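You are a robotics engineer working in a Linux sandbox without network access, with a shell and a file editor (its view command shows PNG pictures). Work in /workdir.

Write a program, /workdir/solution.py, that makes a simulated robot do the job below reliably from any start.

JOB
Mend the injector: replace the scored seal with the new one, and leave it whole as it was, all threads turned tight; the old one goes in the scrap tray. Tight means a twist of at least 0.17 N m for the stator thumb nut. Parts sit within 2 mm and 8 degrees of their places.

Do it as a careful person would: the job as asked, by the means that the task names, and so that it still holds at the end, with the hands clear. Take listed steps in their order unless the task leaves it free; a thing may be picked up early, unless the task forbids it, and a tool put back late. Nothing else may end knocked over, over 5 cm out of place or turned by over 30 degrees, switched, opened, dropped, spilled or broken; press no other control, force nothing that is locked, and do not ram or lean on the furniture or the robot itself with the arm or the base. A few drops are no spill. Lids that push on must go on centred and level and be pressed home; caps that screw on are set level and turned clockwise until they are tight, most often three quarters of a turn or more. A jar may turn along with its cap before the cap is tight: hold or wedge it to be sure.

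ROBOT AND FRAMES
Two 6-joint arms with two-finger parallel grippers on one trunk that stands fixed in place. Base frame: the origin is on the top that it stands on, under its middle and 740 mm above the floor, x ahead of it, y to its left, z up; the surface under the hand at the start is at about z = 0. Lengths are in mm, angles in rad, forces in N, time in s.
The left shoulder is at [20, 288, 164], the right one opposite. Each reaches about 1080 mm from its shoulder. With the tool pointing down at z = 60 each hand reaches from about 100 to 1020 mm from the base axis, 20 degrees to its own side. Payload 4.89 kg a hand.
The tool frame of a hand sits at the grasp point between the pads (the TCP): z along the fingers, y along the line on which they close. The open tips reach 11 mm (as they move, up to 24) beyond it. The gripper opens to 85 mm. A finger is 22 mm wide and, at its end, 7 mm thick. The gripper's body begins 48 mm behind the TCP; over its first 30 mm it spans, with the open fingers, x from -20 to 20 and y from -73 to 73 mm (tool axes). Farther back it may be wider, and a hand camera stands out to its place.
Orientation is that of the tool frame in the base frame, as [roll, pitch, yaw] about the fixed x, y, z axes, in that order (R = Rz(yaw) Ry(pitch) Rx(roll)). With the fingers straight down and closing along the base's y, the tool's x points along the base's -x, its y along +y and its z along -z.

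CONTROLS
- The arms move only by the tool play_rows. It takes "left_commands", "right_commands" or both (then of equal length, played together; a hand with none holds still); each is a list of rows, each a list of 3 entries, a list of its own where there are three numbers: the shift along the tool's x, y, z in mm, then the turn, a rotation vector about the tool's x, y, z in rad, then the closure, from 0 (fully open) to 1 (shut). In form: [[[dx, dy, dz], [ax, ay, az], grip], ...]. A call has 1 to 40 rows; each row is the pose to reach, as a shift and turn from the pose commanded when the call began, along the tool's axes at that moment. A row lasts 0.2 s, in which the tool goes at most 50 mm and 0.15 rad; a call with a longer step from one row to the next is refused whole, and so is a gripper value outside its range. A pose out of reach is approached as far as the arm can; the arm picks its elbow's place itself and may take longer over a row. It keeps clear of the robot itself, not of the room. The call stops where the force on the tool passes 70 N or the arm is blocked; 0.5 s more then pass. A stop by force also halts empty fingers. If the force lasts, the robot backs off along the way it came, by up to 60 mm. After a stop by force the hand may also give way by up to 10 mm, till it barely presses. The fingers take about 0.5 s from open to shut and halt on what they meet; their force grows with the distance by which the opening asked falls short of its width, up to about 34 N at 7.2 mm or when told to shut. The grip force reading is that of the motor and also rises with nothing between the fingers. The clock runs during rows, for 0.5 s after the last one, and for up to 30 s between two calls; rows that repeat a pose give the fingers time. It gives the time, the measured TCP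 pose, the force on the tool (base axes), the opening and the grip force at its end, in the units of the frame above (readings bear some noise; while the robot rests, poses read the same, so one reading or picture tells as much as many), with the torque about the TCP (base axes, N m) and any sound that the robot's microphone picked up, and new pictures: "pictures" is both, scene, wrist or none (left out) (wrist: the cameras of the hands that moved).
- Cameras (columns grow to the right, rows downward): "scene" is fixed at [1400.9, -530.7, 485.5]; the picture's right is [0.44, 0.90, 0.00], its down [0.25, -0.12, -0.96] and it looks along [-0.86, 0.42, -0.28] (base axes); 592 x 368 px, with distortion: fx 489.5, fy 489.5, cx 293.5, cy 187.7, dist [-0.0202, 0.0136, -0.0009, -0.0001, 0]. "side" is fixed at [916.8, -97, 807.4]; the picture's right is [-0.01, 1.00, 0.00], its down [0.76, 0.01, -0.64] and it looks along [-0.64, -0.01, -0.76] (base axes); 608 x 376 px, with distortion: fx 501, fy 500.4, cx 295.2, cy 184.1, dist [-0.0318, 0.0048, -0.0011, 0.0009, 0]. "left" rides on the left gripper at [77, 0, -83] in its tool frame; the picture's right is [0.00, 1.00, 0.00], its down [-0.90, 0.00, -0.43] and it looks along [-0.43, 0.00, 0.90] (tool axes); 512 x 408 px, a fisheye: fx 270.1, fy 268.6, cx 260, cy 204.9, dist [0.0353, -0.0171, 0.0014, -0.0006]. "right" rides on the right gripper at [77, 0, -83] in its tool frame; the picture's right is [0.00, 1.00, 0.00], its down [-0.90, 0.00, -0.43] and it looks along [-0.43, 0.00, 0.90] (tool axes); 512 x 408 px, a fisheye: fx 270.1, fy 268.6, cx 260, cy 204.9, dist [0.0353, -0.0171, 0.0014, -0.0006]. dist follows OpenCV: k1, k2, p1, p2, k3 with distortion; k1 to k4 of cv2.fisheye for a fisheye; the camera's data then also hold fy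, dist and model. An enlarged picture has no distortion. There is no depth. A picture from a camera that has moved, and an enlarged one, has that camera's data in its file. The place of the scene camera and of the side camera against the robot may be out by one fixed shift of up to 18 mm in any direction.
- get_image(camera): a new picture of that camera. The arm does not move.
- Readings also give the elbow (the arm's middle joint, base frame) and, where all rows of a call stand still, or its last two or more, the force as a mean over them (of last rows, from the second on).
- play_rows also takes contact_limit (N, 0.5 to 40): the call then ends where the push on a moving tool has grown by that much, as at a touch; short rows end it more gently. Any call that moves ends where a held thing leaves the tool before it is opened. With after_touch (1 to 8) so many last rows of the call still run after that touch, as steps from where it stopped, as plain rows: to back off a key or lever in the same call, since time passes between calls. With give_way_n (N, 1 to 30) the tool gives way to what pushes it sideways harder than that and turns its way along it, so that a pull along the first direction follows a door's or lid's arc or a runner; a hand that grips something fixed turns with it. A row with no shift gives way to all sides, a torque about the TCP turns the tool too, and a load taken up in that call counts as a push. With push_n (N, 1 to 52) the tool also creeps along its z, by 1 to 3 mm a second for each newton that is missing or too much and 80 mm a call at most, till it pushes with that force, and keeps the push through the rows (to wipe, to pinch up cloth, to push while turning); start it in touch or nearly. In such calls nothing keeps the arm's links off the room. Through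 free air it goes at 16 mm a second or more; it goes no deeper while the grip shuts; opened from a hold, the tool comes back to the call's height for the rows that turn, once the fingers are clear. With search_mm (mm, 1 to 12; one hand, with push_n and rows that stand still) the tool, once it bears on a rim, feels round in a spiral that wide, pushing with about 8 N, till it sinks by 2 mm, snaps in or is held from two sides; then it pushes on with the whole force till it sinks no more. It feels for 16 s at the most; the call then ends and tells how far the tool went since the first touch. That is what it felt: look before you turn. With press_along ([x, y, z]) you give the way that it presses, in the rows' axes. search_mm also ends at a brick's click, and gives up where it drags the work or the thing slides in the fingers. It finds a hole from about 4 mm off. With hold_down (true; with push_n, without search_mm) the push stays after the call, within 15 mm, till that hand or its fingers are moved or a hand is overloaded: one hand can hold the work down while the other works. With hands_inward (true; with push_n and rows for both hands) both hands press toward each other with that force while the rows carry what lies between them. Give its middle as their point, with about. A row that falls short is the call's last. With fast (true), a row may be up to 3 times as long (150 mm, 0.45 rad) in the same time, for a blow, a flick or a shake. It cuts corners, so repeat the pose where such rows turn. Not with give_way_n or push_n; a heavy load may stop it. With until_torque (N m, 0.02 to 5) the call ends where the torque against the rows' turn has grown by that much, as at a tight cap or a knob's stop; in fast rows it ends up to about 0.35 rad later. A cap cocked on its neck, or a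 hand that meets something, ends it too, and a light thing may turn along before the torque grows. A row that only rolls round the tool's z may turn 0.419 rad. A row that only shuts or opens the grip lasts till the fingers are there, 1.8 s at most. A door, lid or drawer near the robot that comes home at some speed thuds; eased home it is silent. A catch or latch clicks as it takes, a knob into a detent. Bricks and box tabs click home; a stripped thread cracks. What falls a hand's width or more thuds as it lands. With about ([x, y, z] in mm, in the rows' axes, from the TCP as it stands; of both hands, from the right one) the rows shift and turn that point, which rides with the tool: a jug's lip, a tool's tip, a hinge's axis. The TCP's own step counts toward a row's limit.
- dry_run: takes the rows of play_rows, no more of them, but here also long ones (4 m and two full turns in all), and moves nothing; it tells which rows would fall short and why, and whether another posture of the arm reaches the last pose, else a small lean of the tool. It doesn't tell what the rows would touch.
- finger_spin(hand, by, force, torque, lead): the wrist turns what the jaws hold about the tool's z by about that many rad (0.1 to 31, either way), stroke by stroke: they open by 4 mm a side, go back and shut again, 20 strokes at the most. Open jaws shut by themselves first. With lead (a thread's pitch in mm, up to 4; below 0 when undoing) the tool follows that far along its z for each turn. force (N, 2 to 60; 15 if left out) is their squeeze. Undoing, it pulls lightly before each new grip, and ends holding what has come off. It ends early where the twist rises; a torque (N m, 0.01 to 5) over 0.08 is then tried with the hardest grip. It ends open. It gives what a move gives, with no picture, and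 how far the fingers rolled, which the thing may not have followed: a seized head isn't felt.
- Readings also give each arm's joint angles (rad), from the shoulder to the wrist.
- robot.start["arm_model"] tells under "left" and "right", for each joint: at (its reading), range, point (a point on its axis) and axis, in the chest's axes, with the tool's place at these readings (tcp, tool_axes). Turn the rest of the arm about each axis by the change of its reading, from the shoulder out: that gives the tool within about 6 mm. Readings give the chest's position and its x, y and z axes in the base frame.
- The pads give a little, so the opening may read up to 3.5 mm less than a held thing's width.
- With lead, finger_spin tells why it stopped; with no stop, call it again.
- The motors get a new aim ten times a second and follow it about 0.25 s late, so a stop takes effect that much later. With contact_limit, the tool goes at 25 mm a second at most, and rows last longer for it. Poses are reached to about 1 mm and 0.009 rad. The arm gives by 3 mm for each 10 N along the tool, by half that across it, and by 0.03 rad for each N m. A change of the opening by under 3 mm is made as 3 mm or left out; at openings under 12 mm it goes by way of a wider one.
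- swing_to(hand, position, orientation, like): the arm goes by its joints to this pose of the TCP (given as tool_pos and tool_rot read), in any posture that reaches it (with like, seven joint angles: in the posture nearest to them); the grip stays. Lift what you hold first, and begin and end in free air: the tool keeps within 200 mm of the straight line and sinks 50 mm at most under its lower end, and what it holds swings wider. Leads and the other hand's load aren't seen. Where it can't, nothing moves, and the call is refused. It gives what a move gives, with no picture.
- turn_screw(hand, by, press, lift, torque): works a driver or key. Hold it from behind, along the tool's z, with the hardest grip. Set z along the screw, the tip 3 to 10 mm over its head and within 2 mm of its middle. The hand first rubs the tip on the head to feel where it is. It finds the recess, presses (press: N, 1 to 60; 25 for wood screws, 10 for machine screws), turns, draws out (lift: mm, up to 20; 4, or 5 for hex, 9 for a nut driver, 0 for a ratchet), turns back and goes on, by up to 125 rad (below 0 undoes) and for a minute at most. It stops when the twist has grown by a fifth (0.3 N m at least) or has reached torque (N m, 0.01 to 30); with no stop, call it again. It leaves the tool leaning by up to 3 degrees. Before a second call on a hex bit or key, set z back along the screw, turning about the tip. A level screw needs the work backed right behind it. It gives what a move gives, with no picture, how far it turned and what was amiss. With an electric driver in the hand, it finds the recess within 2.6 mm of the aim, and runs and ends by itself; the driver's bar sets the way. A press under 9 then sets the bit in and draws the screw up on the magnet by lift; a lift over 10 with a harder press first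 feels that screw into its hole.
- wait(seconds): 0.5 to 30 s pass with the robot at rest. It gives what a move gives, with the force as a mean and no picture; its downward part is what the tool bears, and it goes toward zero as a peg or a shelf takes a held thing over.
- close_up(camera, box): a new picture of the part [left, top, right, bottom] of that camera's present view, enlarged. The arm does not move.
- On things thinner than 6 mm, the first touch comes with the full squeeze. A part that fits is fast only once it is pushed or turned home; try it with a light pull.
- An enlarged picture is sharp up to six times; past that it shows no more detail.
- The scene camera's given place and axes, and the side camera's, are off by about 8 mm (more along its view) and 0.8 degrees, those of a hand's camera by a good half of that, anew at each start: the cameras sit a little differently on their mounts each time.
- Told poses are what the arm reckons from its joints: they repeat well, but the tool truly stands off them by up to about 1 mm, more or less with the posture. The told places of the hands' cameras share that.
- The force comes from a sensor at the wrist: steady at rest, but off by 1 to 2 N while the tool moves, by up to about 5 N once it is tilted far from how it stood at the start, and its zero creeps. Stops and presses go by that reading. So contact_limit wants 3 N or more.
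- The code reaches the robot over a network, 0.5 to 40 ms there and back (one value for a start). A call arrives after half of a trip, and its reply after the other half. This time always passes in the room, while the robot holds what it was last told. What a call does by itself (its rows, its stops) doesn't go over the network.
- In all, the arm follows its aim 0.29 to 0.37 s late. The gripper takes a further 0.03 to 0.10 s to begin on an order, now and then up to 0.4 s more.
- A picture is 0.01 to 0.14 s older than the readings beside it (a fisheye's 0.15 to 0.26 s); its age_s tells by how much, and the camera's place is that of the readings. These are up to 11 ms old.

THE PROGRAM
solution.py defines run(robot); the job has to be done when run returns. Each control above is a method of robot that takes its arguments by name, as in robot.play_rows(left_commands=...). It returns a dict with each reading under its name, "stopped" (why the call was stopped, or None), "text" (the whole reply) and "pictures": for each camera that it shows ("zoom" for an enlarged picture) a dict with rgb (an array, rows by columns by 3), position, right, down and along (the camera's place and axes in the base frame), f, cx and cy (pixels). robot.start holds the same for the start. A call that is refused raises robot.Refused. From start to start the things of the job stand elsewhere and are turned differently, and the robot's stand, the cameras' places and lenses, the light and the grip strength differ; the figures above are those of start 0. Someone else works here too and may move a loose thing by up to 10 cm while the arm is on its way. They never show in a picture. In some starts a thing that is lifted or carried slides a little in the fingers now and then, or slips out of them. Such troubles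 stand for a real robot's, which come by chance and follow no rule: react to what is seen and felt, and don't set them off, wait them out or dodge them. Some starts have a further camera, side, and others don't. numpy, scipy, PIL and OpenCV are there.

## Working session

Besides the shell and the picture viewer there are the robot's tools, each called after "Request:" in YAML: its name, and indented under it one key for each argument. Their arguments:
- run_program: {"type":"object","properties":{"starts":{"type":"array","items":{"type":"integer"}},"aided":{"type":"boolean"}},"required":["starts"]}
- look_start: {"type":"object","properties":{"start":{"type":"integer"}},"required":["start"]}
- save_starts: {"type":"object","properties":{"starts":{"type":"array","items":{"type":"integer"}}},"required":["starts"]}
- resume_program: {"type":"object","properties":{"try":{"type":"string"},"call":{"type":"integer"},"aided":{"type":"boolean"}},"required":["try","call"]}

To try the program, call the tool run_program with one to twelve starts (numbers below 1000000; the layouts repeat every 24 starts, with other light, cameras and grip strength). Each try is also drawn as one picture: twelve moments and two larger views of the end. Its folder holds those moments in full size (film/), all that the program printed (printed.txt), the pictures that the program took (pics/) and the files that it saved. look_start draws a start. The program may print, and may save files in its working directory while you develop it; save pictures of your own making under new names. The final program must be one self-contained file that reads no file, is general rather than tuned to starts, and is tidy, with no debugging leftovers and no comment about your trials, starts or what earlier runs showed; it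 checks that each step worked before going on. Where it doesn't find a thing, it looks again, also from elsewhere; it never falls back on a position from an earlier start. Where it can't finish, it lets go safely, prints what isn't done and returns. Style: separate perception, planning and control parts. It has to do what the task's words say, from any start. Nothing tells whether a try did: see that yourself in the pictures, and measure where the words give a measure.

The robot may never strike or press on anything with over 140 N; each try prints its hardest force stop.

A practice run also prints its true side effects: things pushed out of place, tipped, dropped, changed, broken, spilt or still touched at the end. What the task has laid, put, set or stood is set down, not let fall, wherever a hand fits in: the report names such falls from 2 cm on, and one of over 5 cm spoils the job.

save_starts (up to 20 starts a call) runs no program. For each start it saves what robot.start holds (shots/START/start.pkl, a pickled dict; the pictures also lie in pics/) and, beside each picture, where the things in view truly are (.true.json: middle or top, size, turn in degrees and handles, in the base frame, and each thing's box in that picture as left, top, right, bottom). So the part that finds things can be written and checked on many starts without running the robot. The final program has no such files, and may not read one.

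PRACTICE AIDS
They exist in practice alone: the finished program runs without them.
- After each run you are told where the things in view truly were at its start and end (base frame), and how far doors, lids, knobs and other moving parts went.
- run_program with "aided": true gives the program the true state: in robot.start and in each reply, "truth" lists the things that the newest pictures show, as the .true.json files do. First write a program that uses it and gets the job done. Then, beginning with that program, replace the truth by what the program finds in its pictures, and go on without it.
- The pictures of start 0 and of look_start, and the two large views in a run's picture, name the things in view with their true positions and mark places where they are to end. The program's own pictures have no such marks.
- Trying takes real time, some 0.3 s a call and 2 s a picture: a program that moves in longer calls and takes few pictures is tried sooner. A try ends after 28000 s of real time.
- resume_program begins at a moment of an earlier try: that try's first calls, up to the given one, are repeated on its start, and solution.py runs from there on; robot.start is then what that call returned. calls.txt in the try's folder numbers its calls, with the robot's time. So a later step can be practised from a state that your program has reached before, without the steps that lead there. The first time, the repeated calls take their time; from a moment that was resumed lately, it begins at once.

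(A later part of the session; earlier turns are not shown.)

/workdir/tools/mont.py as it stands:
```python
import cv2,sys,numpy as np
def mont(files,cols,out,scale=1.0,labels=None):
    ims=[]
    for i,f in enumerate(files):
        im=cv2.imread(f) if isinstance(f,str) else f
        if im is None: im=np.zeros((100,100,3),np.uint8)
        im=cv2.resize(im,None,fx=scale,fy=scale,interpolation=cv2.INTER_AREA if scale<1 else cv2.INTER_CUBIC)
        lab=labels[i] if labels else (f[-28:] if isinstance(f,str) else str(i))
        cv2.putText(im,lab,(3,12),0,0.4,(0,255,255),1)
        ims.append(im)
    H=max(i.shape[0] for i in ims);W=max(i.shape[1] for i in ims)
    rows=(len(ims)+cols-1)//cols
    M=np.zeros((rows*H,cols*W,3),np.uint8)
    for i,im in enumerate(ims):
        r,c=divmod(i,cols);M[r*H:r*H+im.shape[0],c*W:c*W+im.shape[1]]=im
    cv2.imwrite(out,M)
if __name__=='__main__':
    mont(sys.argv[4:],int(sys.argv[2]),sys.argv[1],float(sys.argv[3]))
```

View /workdir/view/a.jpg

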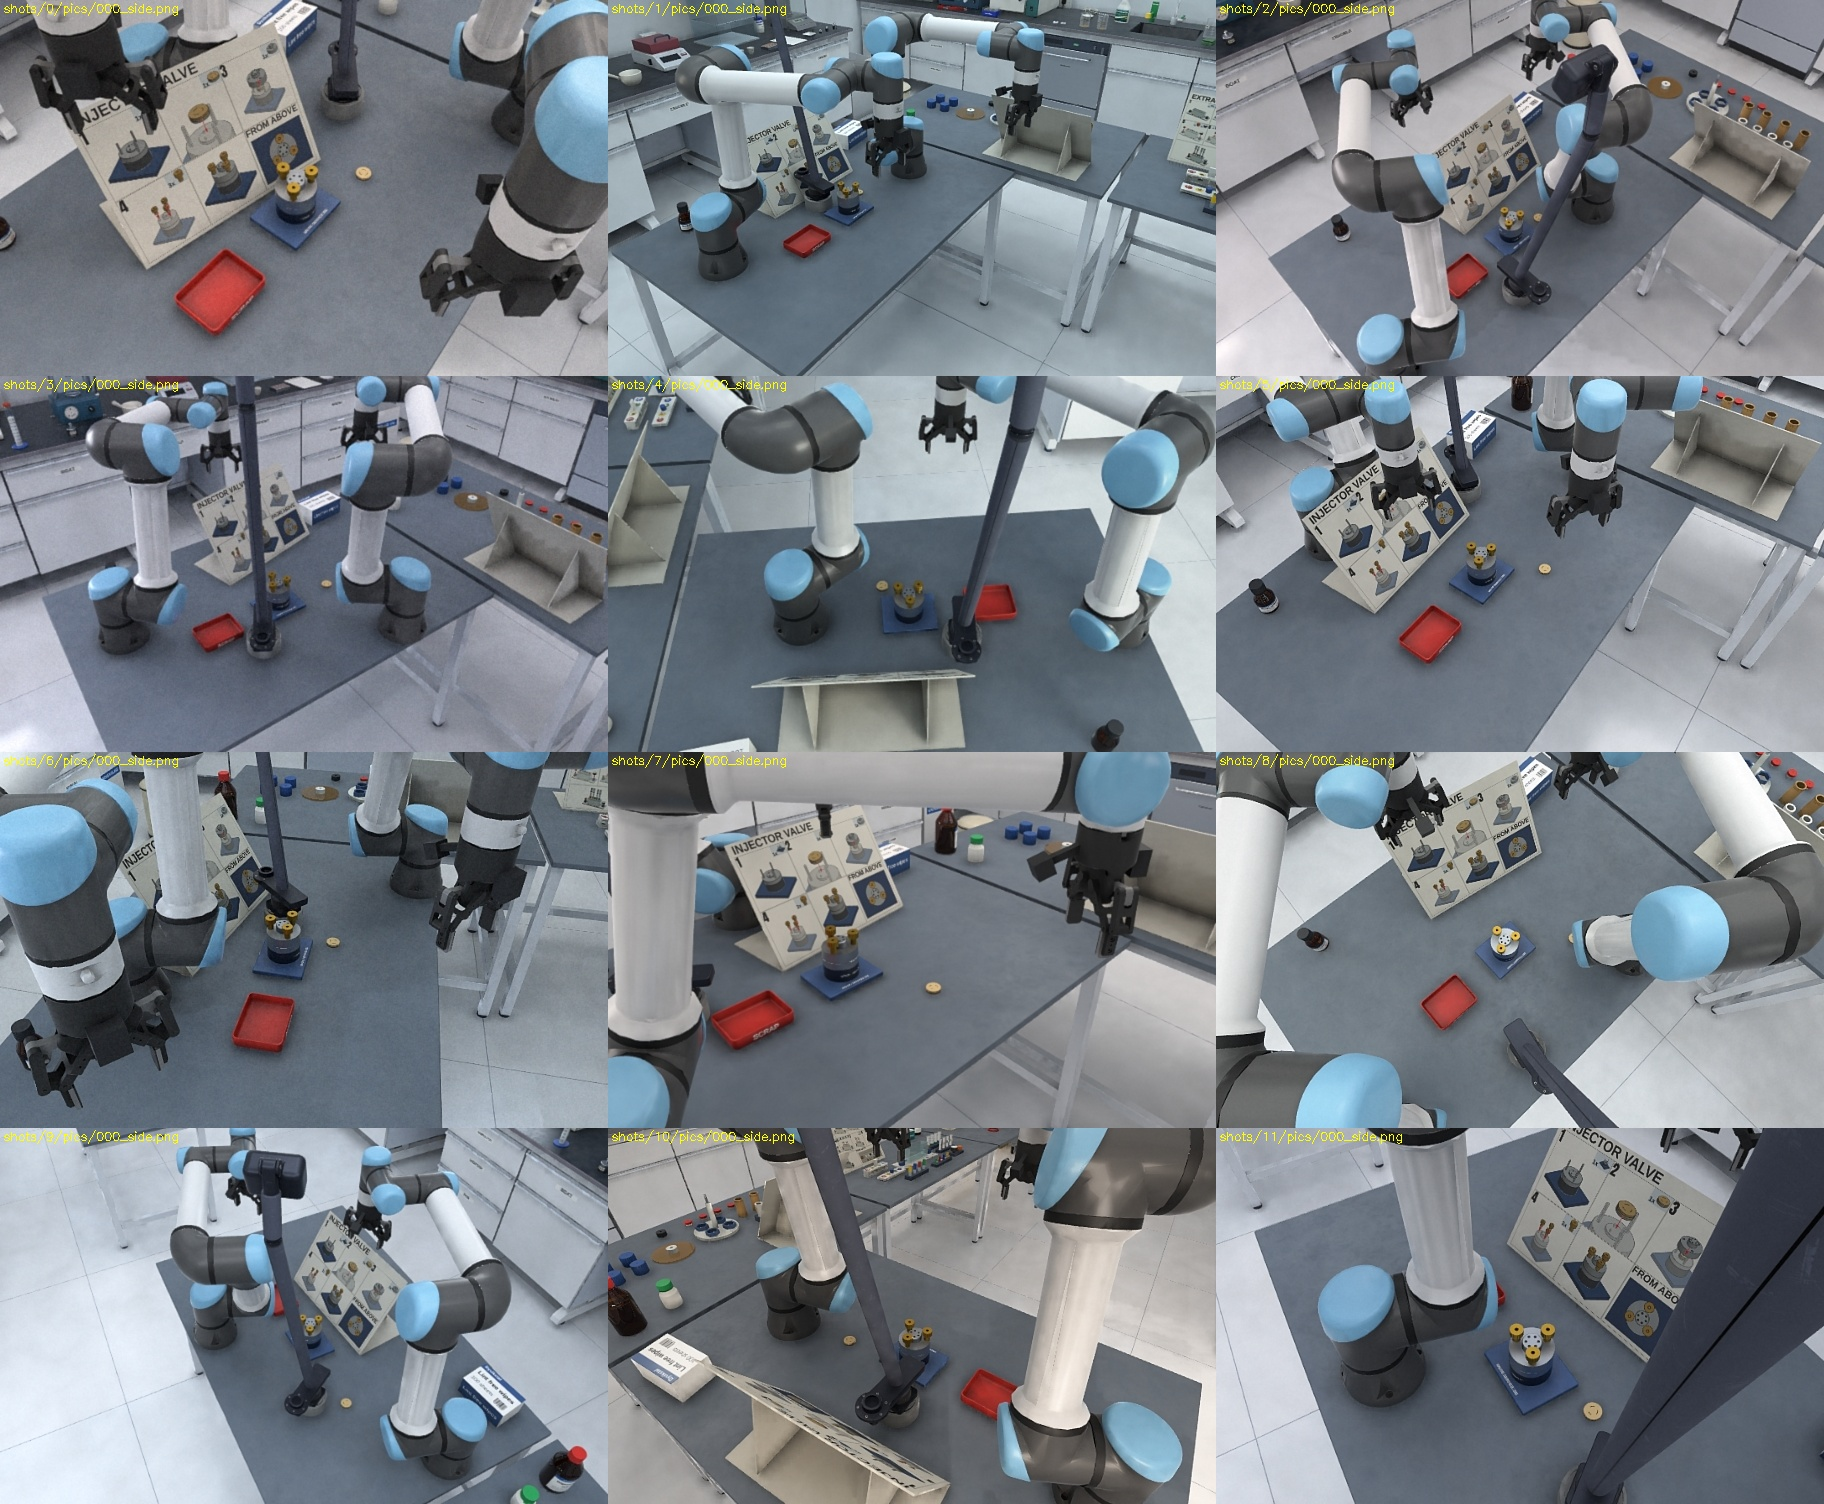

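View /workdir/view/b.jpg

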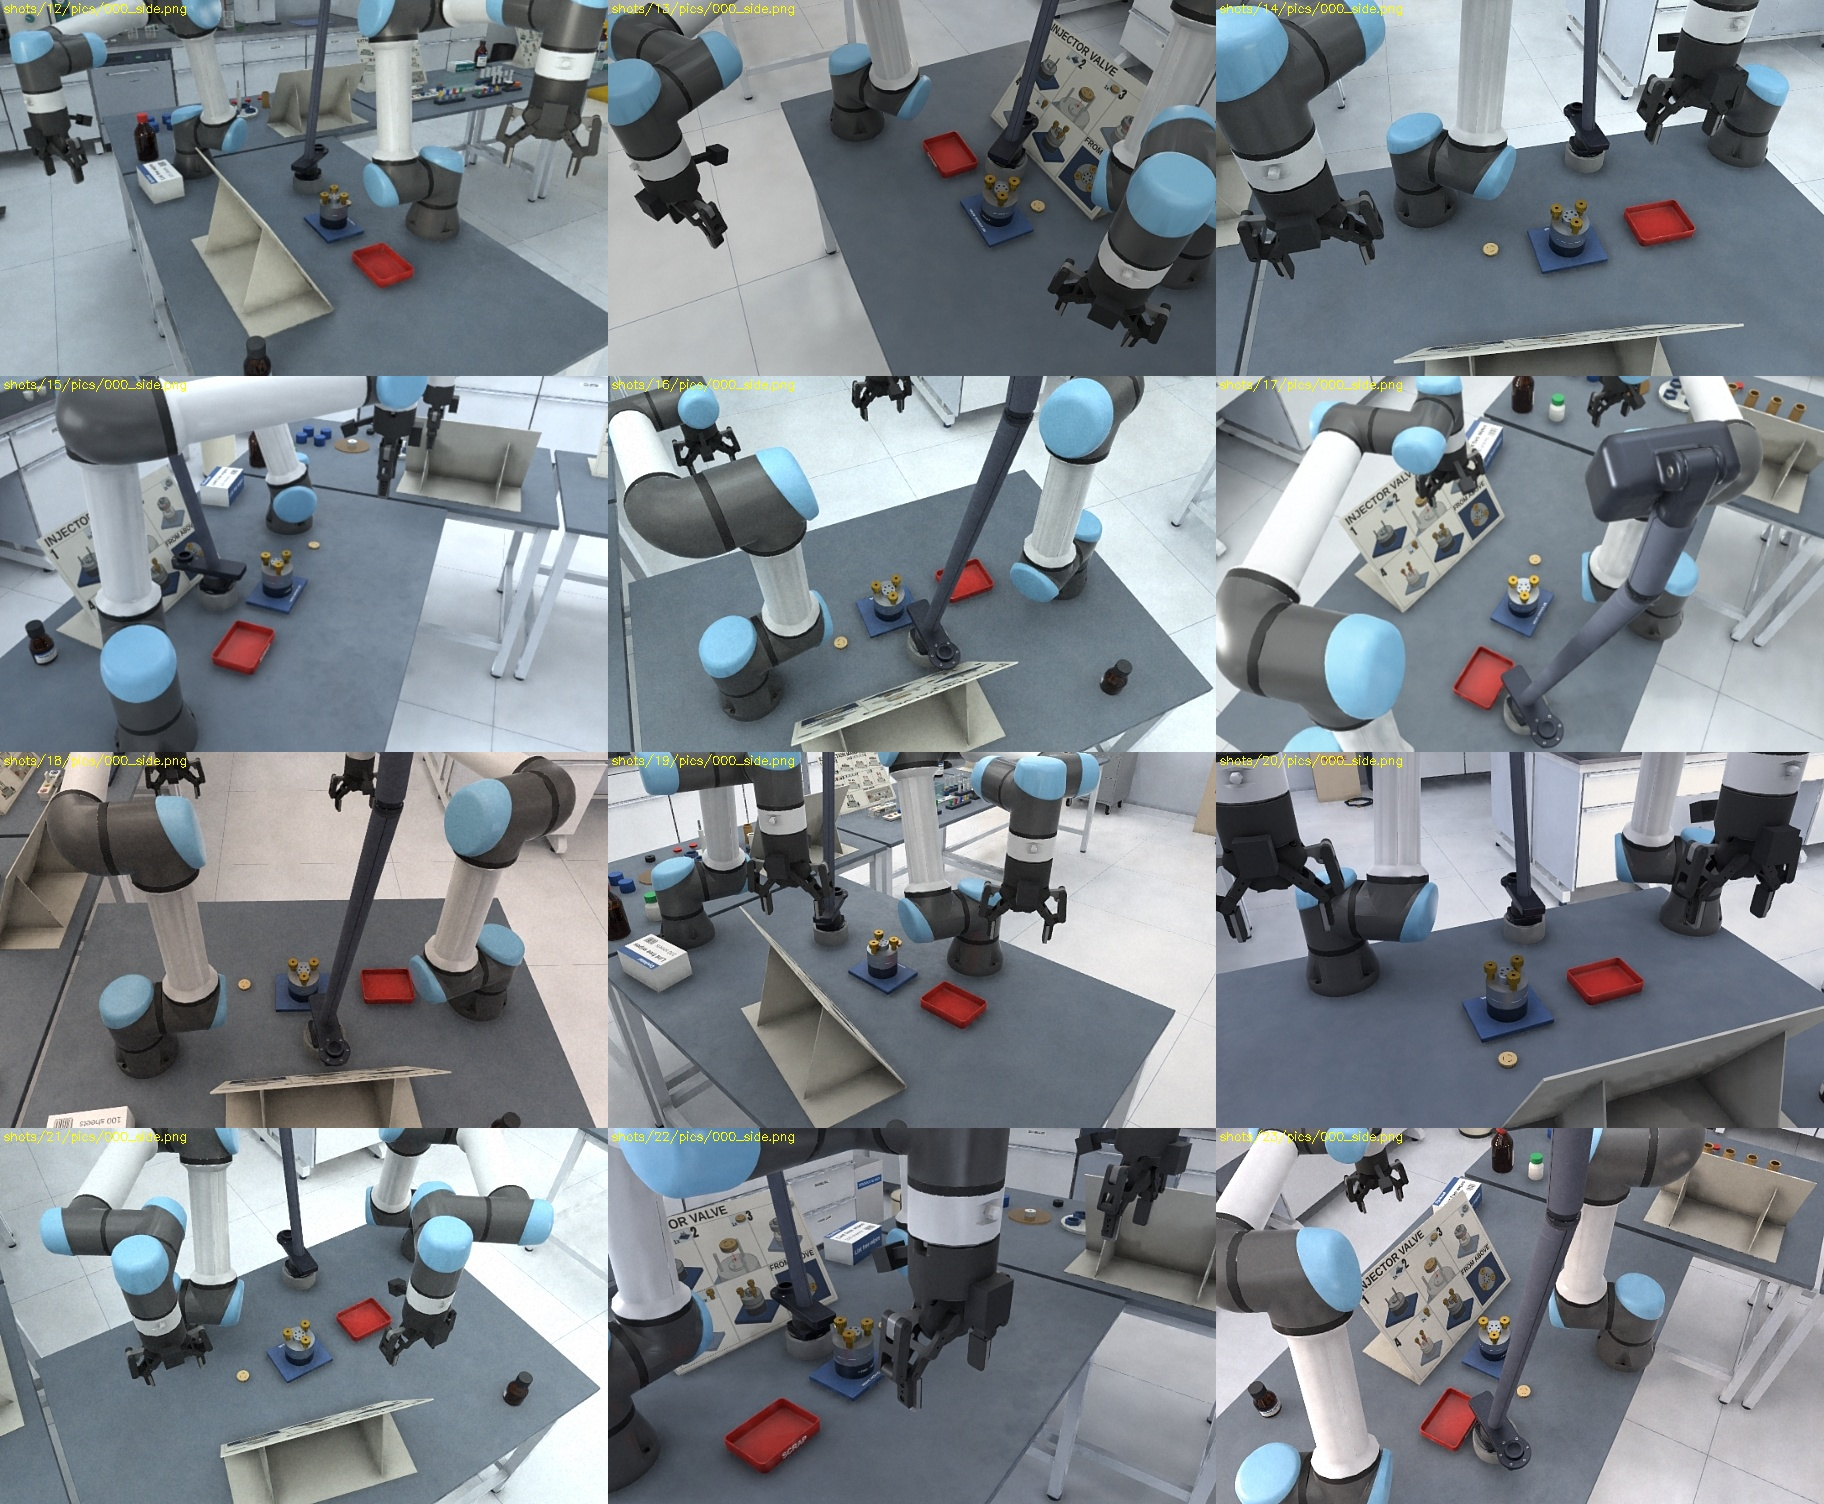

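```bash
cd /workdir; cat > solution.py <<'E'
import numpy as np
def run(robot):
    tr=robot.start['truth']
    print(tr)
    r=robot.close_up(camera='side',box=[60,10,330,280])
    print(r['text'])
    print({k:(v if k!='rgb' else v.shape) for k,v in r['pictures']['zoom'].items()})
    for b in ([100,100,200,200],[170,60,270,160],[220,30,320,130],[130,180,230,270],[190,130,290,220],[240,100,330,190],[250,150,350,250],[340,150,390,200]):
        r=robot.close_up(camera='side',box=b)
        print({k:(v if k!='rgb' else v.shape) for k,v in r['pictures']['zoom'].items()})
E
```

```text
(no output)
```

Request:
run_program:
  starts: [0]
  aided: true

```text
start 0: the program ran to its end; ended at 0 s after 9 calls; force stops 0; side effects: none; picture: runs/003_start0/film.png
truly, at the start (base frame, mm): new seal middle [217.0, 36.0, 4.0], turned 21.0 degrees; valve stator middle [317.0, -105.0, 81.0], turned 142.0 degrees; stator thumb nut middle [299.0, -128.0, 99.0], turned 142.0 degrees; stator thumb nut middle [347.0, -109.0, 99.0], turned 142.0 degrees; stator thumb nut middle [306.0, -77.0, 99.0], turned 142.0 degrees; scrap top [497.0, -231.0, 4.0], turned 142.0 degrees; leaflet middle [242.0, -275.0, 133.0], turned 131.0 degrees; scrap tray middle [497.0, -231.0, 13.0], turned 142.0 degrees; injector body middle [317.0, -105.0, 49.0], turned 142.0 degrees
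truly, at the end (base frame, mm): new seal middle [217.0, 36.0, 4.0], turned 21.0 degrees; valve stator middle [317.0, -105.0, 81.0], turned 142.0 degrees; stator thumb nut middle [299.0, -128.0, 99.0], turned 142.0 degrees; stator thumb nut middle [347.0, -109.0, 99.0], turned 142.0 degrees; stator thumb nut middle [306.0, -77.0, 99.0], turned 142.0 degrees; scrap top [497.0, -231.0, 4.0], turned 142.0 degrees; leaflet middle [242.0, -275.0, 133.0], turned 131.0 degrees; scrap tray middle [497.0, -231.0, 13.0], turned 142.0 degrees; injector body middle [317.0, -105.0, 49.0], turned 142.0 degrees
'foot_top_z': [0.0, 26.0]}, {'name': 'injector body', 'centre': [317.0, -105.0, 49.0], 'size': [144.0, 116.0, 98.0], 'yaw': 142.0, 'tilt': 0, 'foot_top_z': [0.0, 98.0]}]
1.38 times; it has an f, cx and cy of its own
{'position': array([916.8, -97. , 807.4]), 'right': array([-0.0146,  0.9999,  0.    ]), 'down': array([ 0.7646,  0.0112, -0.6444]), 'along': array([-0.6443, -0.0094, -0.7647]), 'f': 692.6, 'cx': 442.4, 'cy': 243.3, 'age_s': 0.037, 'rgb': (378, 608, 3)}
{'position': array([916.8, -97. , 807.4]), 'right': array([-0.0146,  0.9999,  0.    ]), 'down': array([ 0.7646,  0.0112, -0.6444]), 'along': array([-0.6443, -0.0094, -0.7647]), 'f': 1878.1, 'cx': 850.9, 'cy': 317.2, 'age_s': 0.043, 'rgb': (378, 608, 3)}
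{'position': array([916.8, -97. , 807.4]), 'right': array([-0.0146,  0.9999,  0.    ]), 'down': array([ 0.7646,  0.0112, -0.6444]), 'along': array([-0.6443, -0.0094, -0.7647]), 'f': 1882.8, 'cx': 587.5, 'cy': 468.3, 'age_s': 0.016, 'rgb': (378, 608, 3)}
{'position': array([916.8, -97. , 807.4]), 'right': array([-0.0146,  0.9999,  0.    ]), 'down': array([ 0.7646,  0.0112, -0.6444]), 'along': array([-0.6443, -0.0094, -0.7647]), 'f': 1881.3, 'cx': 399.1, 'cy': 580.9, 'age_s': 0.033, 'rgb': (378, 608, 3)}
{'position': array([916.8, -97. , 807.4]), 'right': array([-0.0146,  0.9999,  0.    ]), 'down': array([ 0.7646,  0.0112, -0.6444]), 'along': array([-0.6443, -0.0094, -0.7647]), 'f': 2085.6, 'cx': 785.7, 'cy': 17.1, 'age_s': 0.04, 'rgb': (378, 608, 3)}
{'position': array([916.8, -97. , 807.4]), 'right': array([-0.0146,  0.9999,  0.    ]), 'down': array([ 0.7646,  0.0112, -0.6444]), 'along': array([-0.6443, -0.0094, -0.7647]), 'f': 2095.4, 'cx': 535.3, 'cy': 226.8, 'age_s': 0.036, 'rgb': (378, 608, 3)}
{'position': array([916.8, -97. , 807.4]), 'right': array([-0.0146,  0.9999,  0.    ]), 'down': array([ 0.7646,  0.0112, -0.6444]), 'along': array([-0.6443, -0.0094, -0.7647]), 'f': 2097.3, 'cx': 346.7, 'cy': 352.9, 'age_s': 0.043, 'rgb': (378, 608, 3)}
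{'position': array([916.8, -97. , 807.4]), 'right': array([-0.0146,  0.9999,  0.    ]), 'down': array([ 0.7646,  0.0112, -0.6444]), 'along': array([-0.6443, -0.0094, -0.7647]), 'f': 1887.6, 'cx': 286.0, 'cy': 128.4, 'age_s': 0.026, 'rgb': (378, 608, 3)}
{'position': array([916.8, -97. , 807.4]), 'right': array([-0.0146,  0.9999,  0.    ]), 'down': array([ 0.7646,  0.0112, -0.6444]), 'along': array([-0.6443, -0.0094, -0.7647]), 'f': 3781.5, 'cx': -223.1, 'cy': 257.3, 'age_s': 0.023, 'rgb': (378, 608, 3)}
```

```bash
cd /workdir; ls runs/003_start0 runs/003_start0/pics; cat runs/003_start0/calls.txt; head -c 1500 runs/003_start0/printed.txt; python3 tools/mont.py view/a.jpg 3 1 runs/003_start0/pics/*zoom.png
```

```text
runs/003_start0:
calls.txt
film
film.png
pics
printed.txt
solution.py

runs/003_start0/pics:
000_left.json
000_left.png
000_right.json
000_right.png
000_scene.json
000_scene.png
000_side.json
000_side.png
001_zoom.json
001_zoom.png
002_zoom.json
002_zoom.png
003_zoom.json
003_zoom.png
004_zoom.json
004_zoom.png
005_zoom.json
005_zoom.png
006_zoom.json
006_zoom.png
007_zoom.json
007_zoom.png
008_zoom.json
008_zoom.png
009_zoom.json
009_zoom.png
1 0.1 s close_up
2 0.1 s close_up
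3 0.1 s close_up
4 0.2 s close_up
5 0.2 s close_up
6 0.2 s close_up
7 0.3 s close_up
8 0.3 s close_up
9 0.4 s close_up
[{'name': 'new seal', 'centre': [217.0, 36.0, 4.0], 'size': [32.0, 32.0, 9.0], 'yaw': 21.0, 'tilt': 0, 'foot_top_z': [0.0, 9.0]}, {'name': 'valve stator', 'centre': [317.0, -105.0, 81.0], 'size': [78.0, 78.0, 38.0], 'yaw': 142.0, 'tilt': 0, 'foot_top_z': [62.0, 100.0]}, {'name': 'stator thumb nut', 'centre': [299.0, -128.0, 99.0], 'size': [24.0, 24.0, 30.0], 'yaw': 142.0, 'tilt': 0, 'foot_top_z': [84.0, 114.0]}, {'name': 'stator thumb nut', 'centre': [347.0, -109.0, 99.0], 'size': [24.0, 24.0, 30.0], 'yaw': 142.0, 'tilt': 0, 'foot_top_z': [84.0, 114.0]}, {'name': 'stator thumb nut', 'centre': [306.0, -77.0, 99.0], 'size': [24.0, 24.0, 30.0], 'yaw': 142.0, 'tilt': 0, 'foot_top_z': [84.0, 114.0]}, {'name': 'scrap', 'top': [497.0, -231.0, 4.0], 'size': [124.0, 94.0], 'yaw': 142.0}, {'name': 'leaflet', 'centre': [242.0, -275.0, 133.0], 'size': [420.0, 193.0, 265.0], 'yaw': 131.0, 'tilt': 0, 'foot_top_z': [0.0, 265.0]}, {'name': 'scrap tray', 'centre': [497.0, -231.0, 13.0], 'size': [130.0, 100.0, 26.0], 'yaw': 142.0, 'tilt': 0, 'foot_top_z': [0.0, 26.0]}, {'name': 'injector body', 'centre': [317.0, -105.0, 49.0], 'size': [144.0, 116.0, 98.0], 'yaw': 142.0, 'tilt': 0, 'foot_top_z': [0.0, 98.0]}]
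1.38 times; it has an f, cx and cy of its own
{'position': array([916.8, -97. , 807.4]), 'right': array([-0.0146,  0.9999,  0.    ]), 'down': array([ 0.7646,  0.0112, -0.6444]), 'along': array([-0.6443, -0.0094, -0.7647]), 'f': 692.6, 'cx': 442.4, 'cy': 243.3, 'age_s': 0.037, 'rgb': (378, 
```

View /workdir/view/a.jpg

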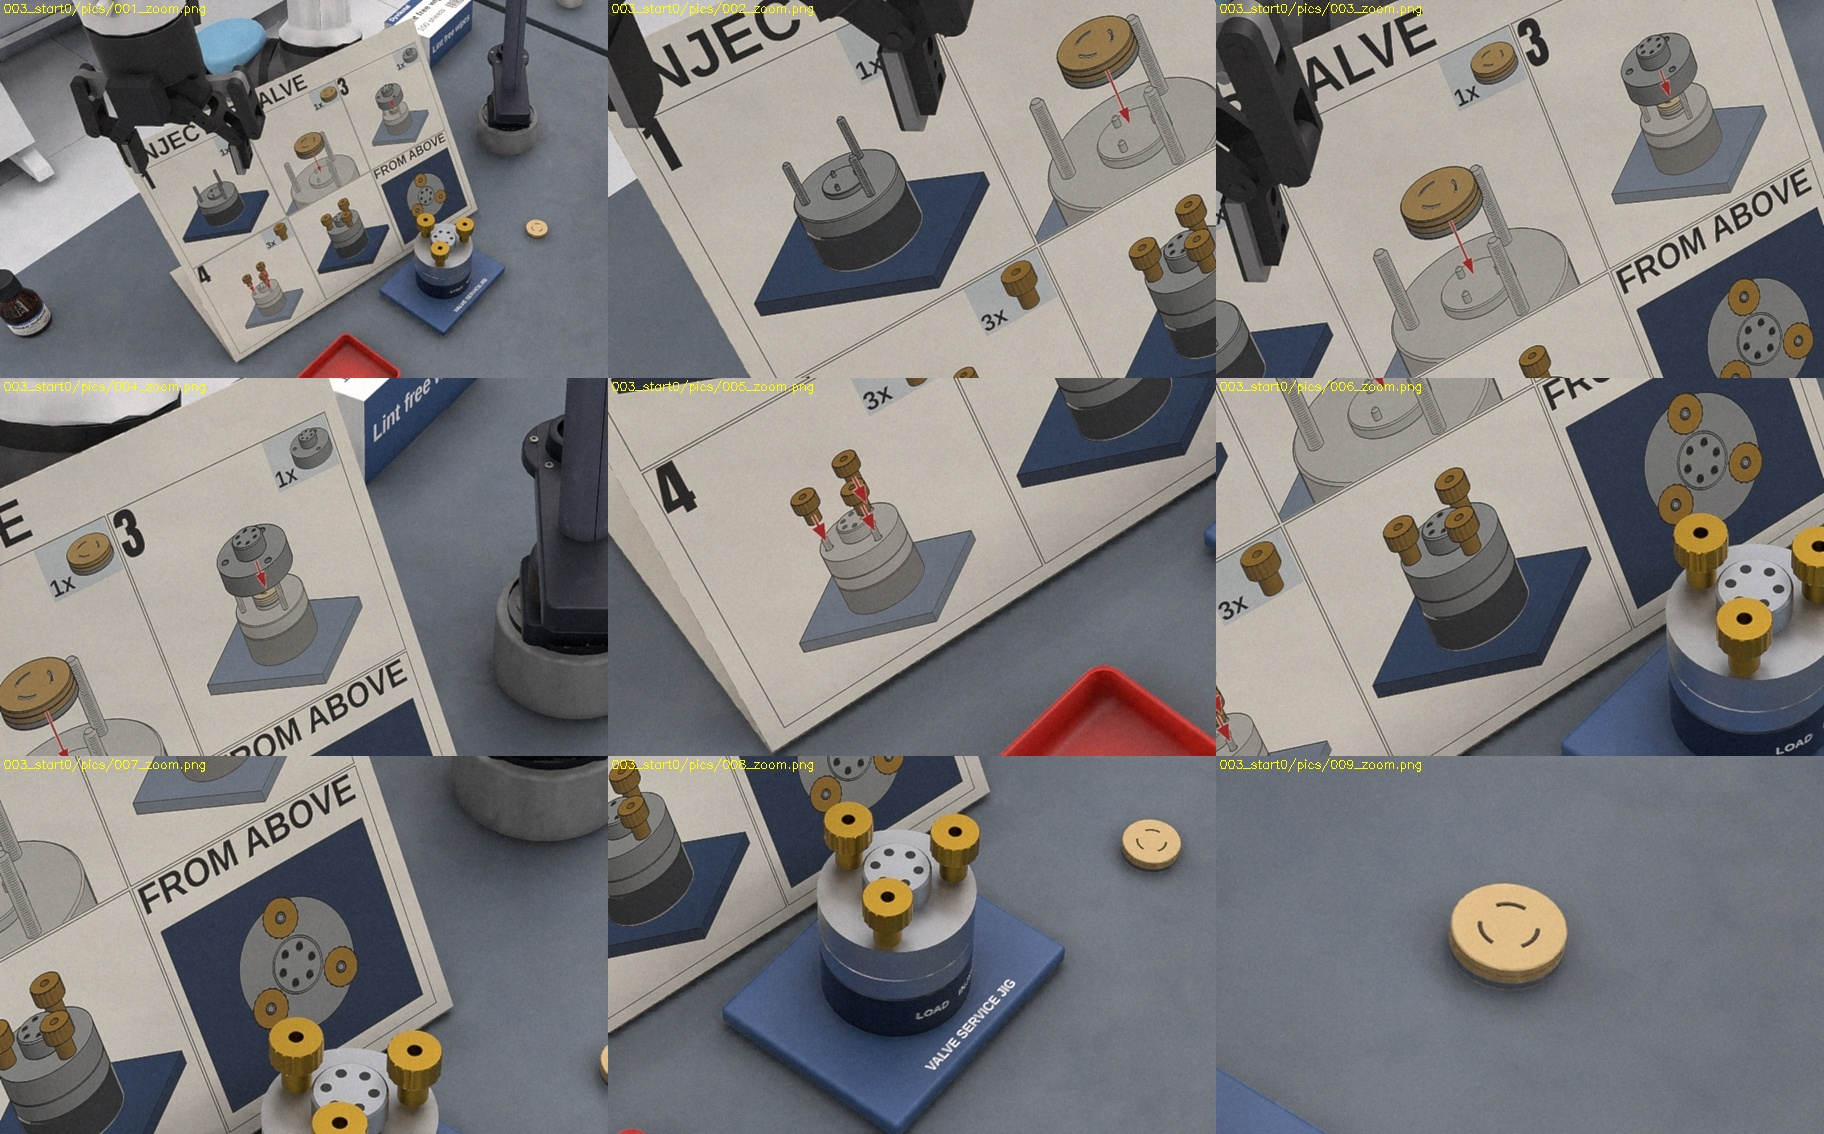

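```bash
cd /workdir
cat > tools/explib.py <<'E'
import numpy as np, cv2, pickle, time
from scipy.spatial.transform import Rotation as Rot
np.set_printoptions(precision=2,suppress=True,linewidth=160)
def down(yaw):
    """tool pointing down; yaw = direction of tool x (camera side) in base frame"""
    x=np.array([np.cos(yaw),np.sin(yaw),0]);z=np.array([0,0,-1.]);return np.stack([x,np.cross(z,x),z],1)
class Arm:
    def __init__(s,robot,h):
        s.robot=robot;s.h=h;s.r=robot.start;s.g=max(0,1-s.width/85.) if s.width>84 else 1.0
    @property
    def p(s): return np.array(s.r[s.h+'_tool_pos'],float)
    @property
    def R(s): return Rot.from_euler('xyz',s.r[s.h+'_tool_rot']).as_matrix()
    @property
    def F(s): return np.array(s.r[s.h+'_ft_force'],float)
    @property
    def T(s): return np.array(s.r[s.h+'_wrist_torque'],float)
    @property
    def q(s): return np.array(s.r[s.h+'_joint angles'],float)
    @property
    def width(s): return s.r[s.h+'_grip_width']
    @property
    def yaw(s): return np.arctan2(s.R[1,0],s.R[0,0])
    def st(s,tag=''):
        print(tag,'t',s.r['clock'],'p',s.p,'yaw %.1f'%np.degrees(s.yaw),'z',s.R[:2,2]*1000,'F',s.F,'T',s.T,'w',s.width,'gf',s.r[s.h+'_grip_force'],'stop',s.r['stopped'])
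    def rows(s,p=None,R=None,g=None,v=40,w=0.14,hold=0):
        p=s.p if p is None else np.array(p,float);R=s.R if R is None else R
        if g is not None:s.g=g
        d=s.R.T@(p-s.p);a=Rot.from_matrix(s.R.T@R).as_rotvec()
        n=max(1,int(np.ceil(max(np.linalg.norm(d)/v,np.linalg.norm(a)/w))))
        rows=[[list(d*(i+1)/n),list(a*(i+1)/n),s.g] for i in range(n)]
        return rows+[rows[-1]]*hold
    def play(s,rows,**k):
        s.r=s.robot.play_rows(**{s.h+'_commands':rows},**k);return s.r
    def go(s,p=None,R=None,g=None,v=40,w=0.14,hold=0,**k):
        return s.play(s.rows(p,R,g,v,w,hold),**k)
    def grip(s,g,n=1,**k):
        s.g=g;return s.play([[[0,0,0],[0,0,0],g]]*n,**k)
    def call(s,name,**k):
        s.r=getattr(s.robot,name)(**k);return s.r
def project(c,P):
    P=np.atleast_2d(P)-c['position'];X=np.stack([P@c['right'],P@c['down'],P@c['along']],1)
    x=X[:,:2]/X[:,2:];r=np.linalg.norm(x,axis=1,keepdims=True)+1e-12
    if c.get('model')=='fisheye':
        t=np.arctan2(np.linalg.norm(X[:,:2],axis=1,keepdims=True),X[:,2:]);k=c['dist'];x=X[:,:2]/(1e-12+np.linalg.norm(X[:,:2],axis=1,keepdims=True))*t*(1+k[0]*t**2+k[1]*t**4+k[2]*t**6+k[3]*t**8)
    elif c.get('model')=='radial':
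        k=c['dist'];x=x*(1+k[0]*r**2+k[1]*r**4)
    return x*[c['f'],c.get('fy',c['f'])]+[c['cx'],c['cy']]
def zoom(robot,cam,c,P,half):
    u,v=project(c,P)[0]
    return robot.close_up(camera=cam,box=[int(u-half*1.25),int(v-half),int(u+half*1.25),int(v+half)])['pictures']['zoom']
def find(tr,name): return [t for t in tr if t['name']==name]
E
cat > exp.py <<'E'
def run(robot):
    tr=robot.start['truth']
    C=np.array(find(tr,'valve stator')[0]['centre']);S=np.array(find(tr,'new seal')[0]['centre'])
    a=Arm(robot,'left')
    a.go([C[0]+40,C[1]+20,295]);a.st()
    print(a.r['text'])
    a.go([C[0],C[1],170],pictures='wrist');a.st()
    c=a.r['pictures']['left']
    z=zoom(robot,'left',c,[C[0],C[1],100],70);print({k:(v if k!='rgb' else v.shape) for k,v in z.items()})
    a.go([C[0]+75,C[1],135],pictures='wrist');a.st()
    c=a.r['pictures']['left']
    zoom(robot,'left',c,[C[0],C[1],100],110)
    a.go([C[0]+75,C[1],200]);a.go([S[0]+75,S[1],200]);
    a.go([S[0]+75,S[1],40],pictures='wrist');a.st()
    zoom(robot,'left',a.r['pictures']['left'],S,45)
    a.go([S[0],S[1],25],pictures='wrist');a.st()
    zoom(robot,'left',a.r['pictures']['left'],S,45)
    a.go([S[0],S[1],-10],contact_limit=4,v=3,g=1-40/85);a.st('touch')
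    print(a.r['text'])
    a.go(a.p+[0,0,4]);a.st()
    a.grip(1-29/85,pictures='wrist');a.st('grip')
    a.go(a.p+[0,0,100],pictures='wrist');a.st()
    zoom(robot,'left',a.r['pictures']['left'],a.p+[0,0,-10],45)
    r=robot.dry_run(left_commands=[[[0,0,0],[0,0,0],a.g],[list(a.R.T@(np.array([0,0,110])-a.p)),[0,0,0],a.g]])
    print(r)
E
cat tools/explib.py exp.py > solution.py
```

```text
(no output)
```

Request:
run_program:
  starts: [0]
  aided: true

```text
start 0: the program crashed; ended at 5 s after 5 calls; force stops 0; side effects: none; picture: runs/004_start0/film.png
truly, at the start (base frame, mm): new seal middle [217.0, 36.0, 4.0], turned 21.0 degrees; valve stator middle [317.0, -105.0, 81.0], turned 142.0 degrees; stator thumb nut middle [299.0, -128.0, 99.0], turned 142.0 degrees; stator thumb nut middle [347.0, -109.0, 99.0], turned 142.0 degrees; stator thumb nut middle [306.0, -77.0, 99.0], turned 142.0 degrees; scrap top [497.0, -231.0, 4.0], turned 142.0 degrees; leaflet middle [242.0, -275.0, 133.0], turned 131.0 degrees; scrap tray middle [497.0, -231.0, 13.0], turned 142.0 degrees; injector body middle [317.0, -105.0, 49.0], turned 142.0 degrees
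truly, at the end (base frame, mm): new seal middle [217.0, 36.0, 4.0], turned 21.0 degrees; valve stator middle [317.0, -105.0, 81.0], turned 142.0 degrees; stator thumb nut middle [299.0, -128.0, 99.0], turned 142.0 degrees; stator thumb nut middle [347.0, -109.0, 99.0], turned 142.0 degrees; stator thumb nut middle [306.0, -77.0, 99.0], turned 142.0 degrees; scrap top [497.0, -231.0, 4.0], turned 142.0 degrees; injector body middle [317.0, -105.0, 49.0], turned 142.0 degrees; scrap tray middle [497.0, -231.0, 13.0], turned 142.0 degrees; leaflet middle [242.0, -275.0, 133.0], turned 131.0 degrees
 t 2.5 p [356.3 -85.6 294.9] yaw -179.9 z [ 4.   -1.59] F [ 0.5  0.6 -0.2] T [-0.07  0.09 -0.01] w 85.1 gf 0.1 stop None
clock: 2.5
left_tool_pos: [356.3, -85.6, 294.9]
left_tool_rot: [-3.14, 0.004, -3.14]
left_ft_force: [0.5, 0.6, -0.2]
left_wrist_torque: [-0.07, 0.09, -0.01]
left_grip_width: 85.1
left_grip_force: 0.1
left_joint angles: [0.812, 0.19, 0.0, 1.496, 1.689, 1.573, 0.813]
left_elbow: [110.1, 357.0, 581.0]
right_tool_pos: [451.3, -333.2, 361.0]
right_tool_rot: [-3.14, 0.002, -3.14]
right_ft_force: [-0.2, 0.2, -0.1]
right_wrist_torque: [-0.03, -0.03, 0.0]
right_grip_width: 85.1
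right_grip_force: 0.1
right_joint angles: [-0.122, -0.271, 0.0, 1.766, 1.497, 1.573, -0.124]
right_elbow: [-52.0, -399.0, 573.9]
left joints allow a turn about the tool's z of: [3.84, -2.094]
chest position: [0.0, -0.0, 164.1]
chest axes: [[1.0, 0.0, 0.0], [0.0, 1.0, 0.0], [0.0, 0.0, 1.0]]
 t 3.9 p [ 317.9 -105.2  170. ] yaw -179.9 z [ 2.   -1.59] F [0.3 0.5 0.3] T [-0.05  0.05  0.  ] w 85.1 gf 0.1 stop None
{'position': array([ 240.8, -104.4,  252.5]), 'right': array([-0.,  1., -0.]), 'down': array([0.9 , 0.01, 0.43]), 'along': array([ 0.43, -0.  , -0.9 ]), 'f': 746.8, 'cx': 260.5, 'cy': 243.2, 'age_s': 0.204, 'rgb': (512, 512, 3)}
 t 5.1 p [ 392.3 -104.9  134.8] yaw -179.9 z [-1.   -1.59] F [-0.5  0.3  0.5] T [-0.06 -0.06 -0.02] w 85.1 gf 0.1 stop None
Traceback (most recent call last):
  File "solution.py", line 64, in run
    zoom(robot,'left',c,[C[0],C[1],100],110)
    ~~~~^^^^^^^^^^^^^^^^^^^^^^^^^^^^^^^^^^^^
  File "solution.py", line 51, in zoom
    return robot.close_up(camera=cam,box=[int(u-half*1.25),int(v-half),int(u+half*1.25),int(v+half)])['pictures']['zoom']
           ~~~~~~~~~~~~~~^^^^^^^^^^^^^^^^^^^^^^^^^^^^^^^^^^^^^^^^^^^^^^^^^^^^^^^^^^^^^^^^^^^^^^^^^^^^
Refused: -22 is not a number from 0 to 408
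```

```bash
cd /workdir; python3 - <<'E'
s=open('tools/explib.py').read()
s=s.replace("box=[int(u-half*1.25),int(v-half),int(u+half*1.25),int(v+half)]","box=[max(0,int(u-half)),max(0,int(v-half)),min(c['rgb'].shape[1],int(u+half)),min(c['rgb'].shape[0],int(v+half))]")
open('tools/explib.py','w').write(s)
s=open('exp.py').read()
s=s.replace("C[0]+75,C[1],135","C[0]+40,C[1],135").replace("    print(a.r['text'])\n","",1)
open('exp.py','w').write(s)
E
cat tools/explib.py exp.py > solution.py
```

```text
(no output)
```

Request:
run_program:
  starts: [0]
  aided: true

```text
start 0: the program ran to its end; ended at 15 s after 17 calls; force stops 0; side effects: iv seal is still touched; picture: runs/005_start0/film.png
truly, at the start (base frame, mm): new seal middle [217.0, 36.0, 4.0], turned 21.0 degrees; valve stator middle [317.0, -105.0, 81.0], turned 142.0 degrees; stator thumb nut middle [299.0, -128.0, 99.0], turned 142.0 degrees; stator thumb nut middle [347.0, -109.0, 99.0], turned 142.0 degrees; stator thumb nut middle [306.0, -77.0, 99.0], turned 142.0 degrees; scrap top [497.0, -231.0, 4.0], turned 142.0 degrees; leaflet middle [242.0, -275.0, 133.0], turned 131.0 degrees; scrap tray middle [497.0, -231.0, 13.0], turned 142.0 degrees; injector body middle [317.0, -105.0, 49.0], turned 142.0 degrees
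truly, at the end (base frame, mm): new seal middle [217.0, 35.0, 105.0], turned 22.0 degrees; valve stator middle [317.0, -105.0, 81.0], turned 142.0 degrees; stator thumb nut middle [299.0, -128.0, 99.0], turned 142.0 degrees; stator thumb nut middle [347.0, -109.0, 99.0], turned 142.0 degrees; stator thumb nut middle [306.0, -77.0, 99.0], turned 142.0 degrees; scrap top [497.0, -231.0, 4.0], turned 142.0 degrees; injector body middle [317.0, -105.0, 49.0], turned 142.0 degrees; leaflet middle [242.0, -275.0, 133.0], turned 131.0 degrees; scrap tray middle [497.0, -231.0, 13.0], turned 142.0 degrees
ht_ft_force: [0.0, 0.2, -0.1]
right_wrist_torque: [-0.03, 0.0, 0.0]
right_grip_width: 85.1
right_grip_force: 0.0
right_joint angles: [-0.124, -0.271, 0.0, 1.768, 1.497, 1.571, -0.124]
right_elbow: [-52.0, -399.0, 574.0]
left joints allow a turn about the tool's z of: [3.84, -2.094]
chest position: [0.0, -0.0, 164.1]
chest axes: [[1.0, 0.0, 0.0], [0.0, 1.0, 0.0], [0.0, 0.0, 1.0]]
stopped in row 3 (left hand): the force on the tool changed by as much as was asked; the commanded pose now lies on the row's line, as far along as the tool got
 t 12.2 p [217.   35.6  27.1] yaw -179.8 z [ 4.01 -3.58] F [ 0.6  0.2 -0.1] T [0.  0.1 0. ] w 40.0 gf 0.1 stop None
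grip t 13.4 p [217.   35.6  27.2] yaw -179.8 z [ 4.01 -3.58] F [0.5 0.4 0.4] T [-0.03  0.07 -0.01] w 32.0 gf 19.1 stop None
 t 14.6 p [217.   35.8 127.2] yaw -179.8 z [ 4.01 -3.58] F [ 0.5  0.5 -0.5] T [-0.07  0.08 -0.02] w 32.0 gf 19.2 stop None
{'stopped': None, 'text': "left hand would fall short: row 2 (row 2: the arm would meet the robot's body; short by 90.0 mm and 0.0 rad; no clear posture reaches the last pose from here)", 'left hand would fall short': "row 2 (row 2: the arm would meet the robot's body; short by 90.0 mm and 0.0 rad; no clear posture reaches the last pose from here)", 'truth': [{'name': 'new seal', 'centre': [217.0, 35.0, 105.0], 'size': [32.0, 32.0, 9.0], 'yaw': 22.0, 'tilt': 0, 'foot_top_z': [100.0, 109.0]}, {'name': 'valve stator', 'centre': [317.0, -105.0, 81.0], 'size': [78.0, 78.0, 38.0], 'yaw': 142.0, 'tilt': 0, 'foot_top_z': [62.0, 100.0]}, {'name': 'stator thumb nut', 'centre': [299.0, -128.0, 99.0], 'size': [24.0, 24.0, 30.0], 'yaw': 142.0, 'tilt': 0, 'foot_top_z': [84.0, 114.0]}, {'name': 'stator thumb nut', 'centre': [347.0, -109.0, 99.0], 'size': [24.0, 24.0, 30.0], 'yaw': 142.0, 'tilt': 0, 'foot_top_z': [84.0, 114.0]}, {'name': 'stator thumb nut', 'centre': [306.0, -77.0, 99.0], 'size': [24.0, 24.0, 30.0], 'yaw': 142.0, 'tilt': 0, 'foot_top_z': [84.0, 114.0]}, {'name': 'scrap', 'top': [497.0, -231.0, 4.0], 'size': [124.0, 94.0], 'yaw': 142.0}, {'name': 'injector body', 'centre': [317.0, -105.0, 49.0], 'size': [144.0, 116.0, 98.0], 'yaw': 142.0, 'tilt': 0, 'foot_top_z': [0.0, 98.0]}, {'name': 'leaflet', 'centre': [242.0, -275.0, 133.0], 'size': [420.0, 193.0, 265.0], 'yaw': 131.0, 'tilt': 0, 'foot_top_z': [0.0, 265.0]}, {'name': 'scrap tray', 'centre': [497.0, -231.0, 13.0], 'size': [130.0, 100.0, 26.0], 'yaw': 142.0, 'tilt': 0, 'foot_top_z':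 [0.0, 26.0]}], 'pictures': {}}
```

```bash
cd /workdir; grep -v '^right\|^left\|^chest' runs/005_start0/printed.txt | cut -c1-220 | head -12;  python3 tools/mont.py view/a.jpg 4 0.9 $(ls runs/005_start0/pics/*.png | grep -v 000_)
```

```text
 t 2.4 p [357.3 -85.4 295. ] yaw -179.8 z [ 4.01 -1.58] F [ 1.   0.6 -0.3] T [-0.07  0.16 -0.01] w 85.1 gf 0.1 stop None
 t 3.9 p [ 316.5 -105.3  169.7] yaw -179.9 z [ 2.   -1.59] F [0.2 0.4 0.2] T [-0.04  0.04  0.  ] w 85.1 gf 0.1 stop None
{'position': array([ 239.4, -104.5,  252.3]), 'right': array([-0.,  1., -0.]), 'down': array([0.9 , 0.01, 0.43]), 'along': array([ 0.43, -0.  , -0.9 ]), 'f': 940.9, 'cx': 259.6, 'cy': 232.3, 'age_s': 0.194, 'rgb': (512, 
 t 4.9 p [ 357.5 -104.7  135.2] yaw -179.9 z [-1.   -1.59] F [0.  0.5 0. ] T [-0.06  0.   -0.01] w 85.1 gf 0.1 stop None
 t 9.1 p [292.5  36.1  40.4] yaw -179.9 z [ 0.   -1.59] F [0.2 0.  0.2] T [0.01 0.04 0.02] w 85.1 gf 0.1 stop None
 t 10.2 p [216.8  35.9  24.5] yaw -179.8 z [ 4.01 -1.58] F [ 0.8  0.2 -0.2] T [0.   0.13 0.  ] w 85.1 gf 0.0 stop None
touch t 11.4 p [217.1  35.7  22.6] yaw -179.9 z [ 2.01 -3.59] F [-0.1  0.5  0.9] T [ 0.    0.03 -0.01] w 40.0 gf 0.1 stop stopped in row 3 (left hand): the force on the tool changed by as much as was asked; the commanded
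clock: 11.4
stopped in row 3 (left hand): the force on the tool changed by as much as was asked; the commanded pose now lies on the row's line, as far along as the tool got
 t 12.2 p [217.   35.6  27.1] yaw -179.8 z [ 4.01 -3.58] F [ 0.6  0.2 -0.1] T [0.  0.1 0. ] w 40.0 gf 0.1 stop None
grip t 13.4 p [217.   35.6  27.2] yaw -179.8 z [ 4.01 -3.58] F [0.5 0.4 0.4] T [-0.03  0.07 -0.01] w 32.0 gf 19.1 stop None
 t 14.6 p [217.   35.8 127.2] yaw -179.8 z [ 4.01 -3.58] F [ 0.5  0.5 -0.5] T [-0.07  0.08 -0.02] w 32.0 gf 19.2 stop None
```

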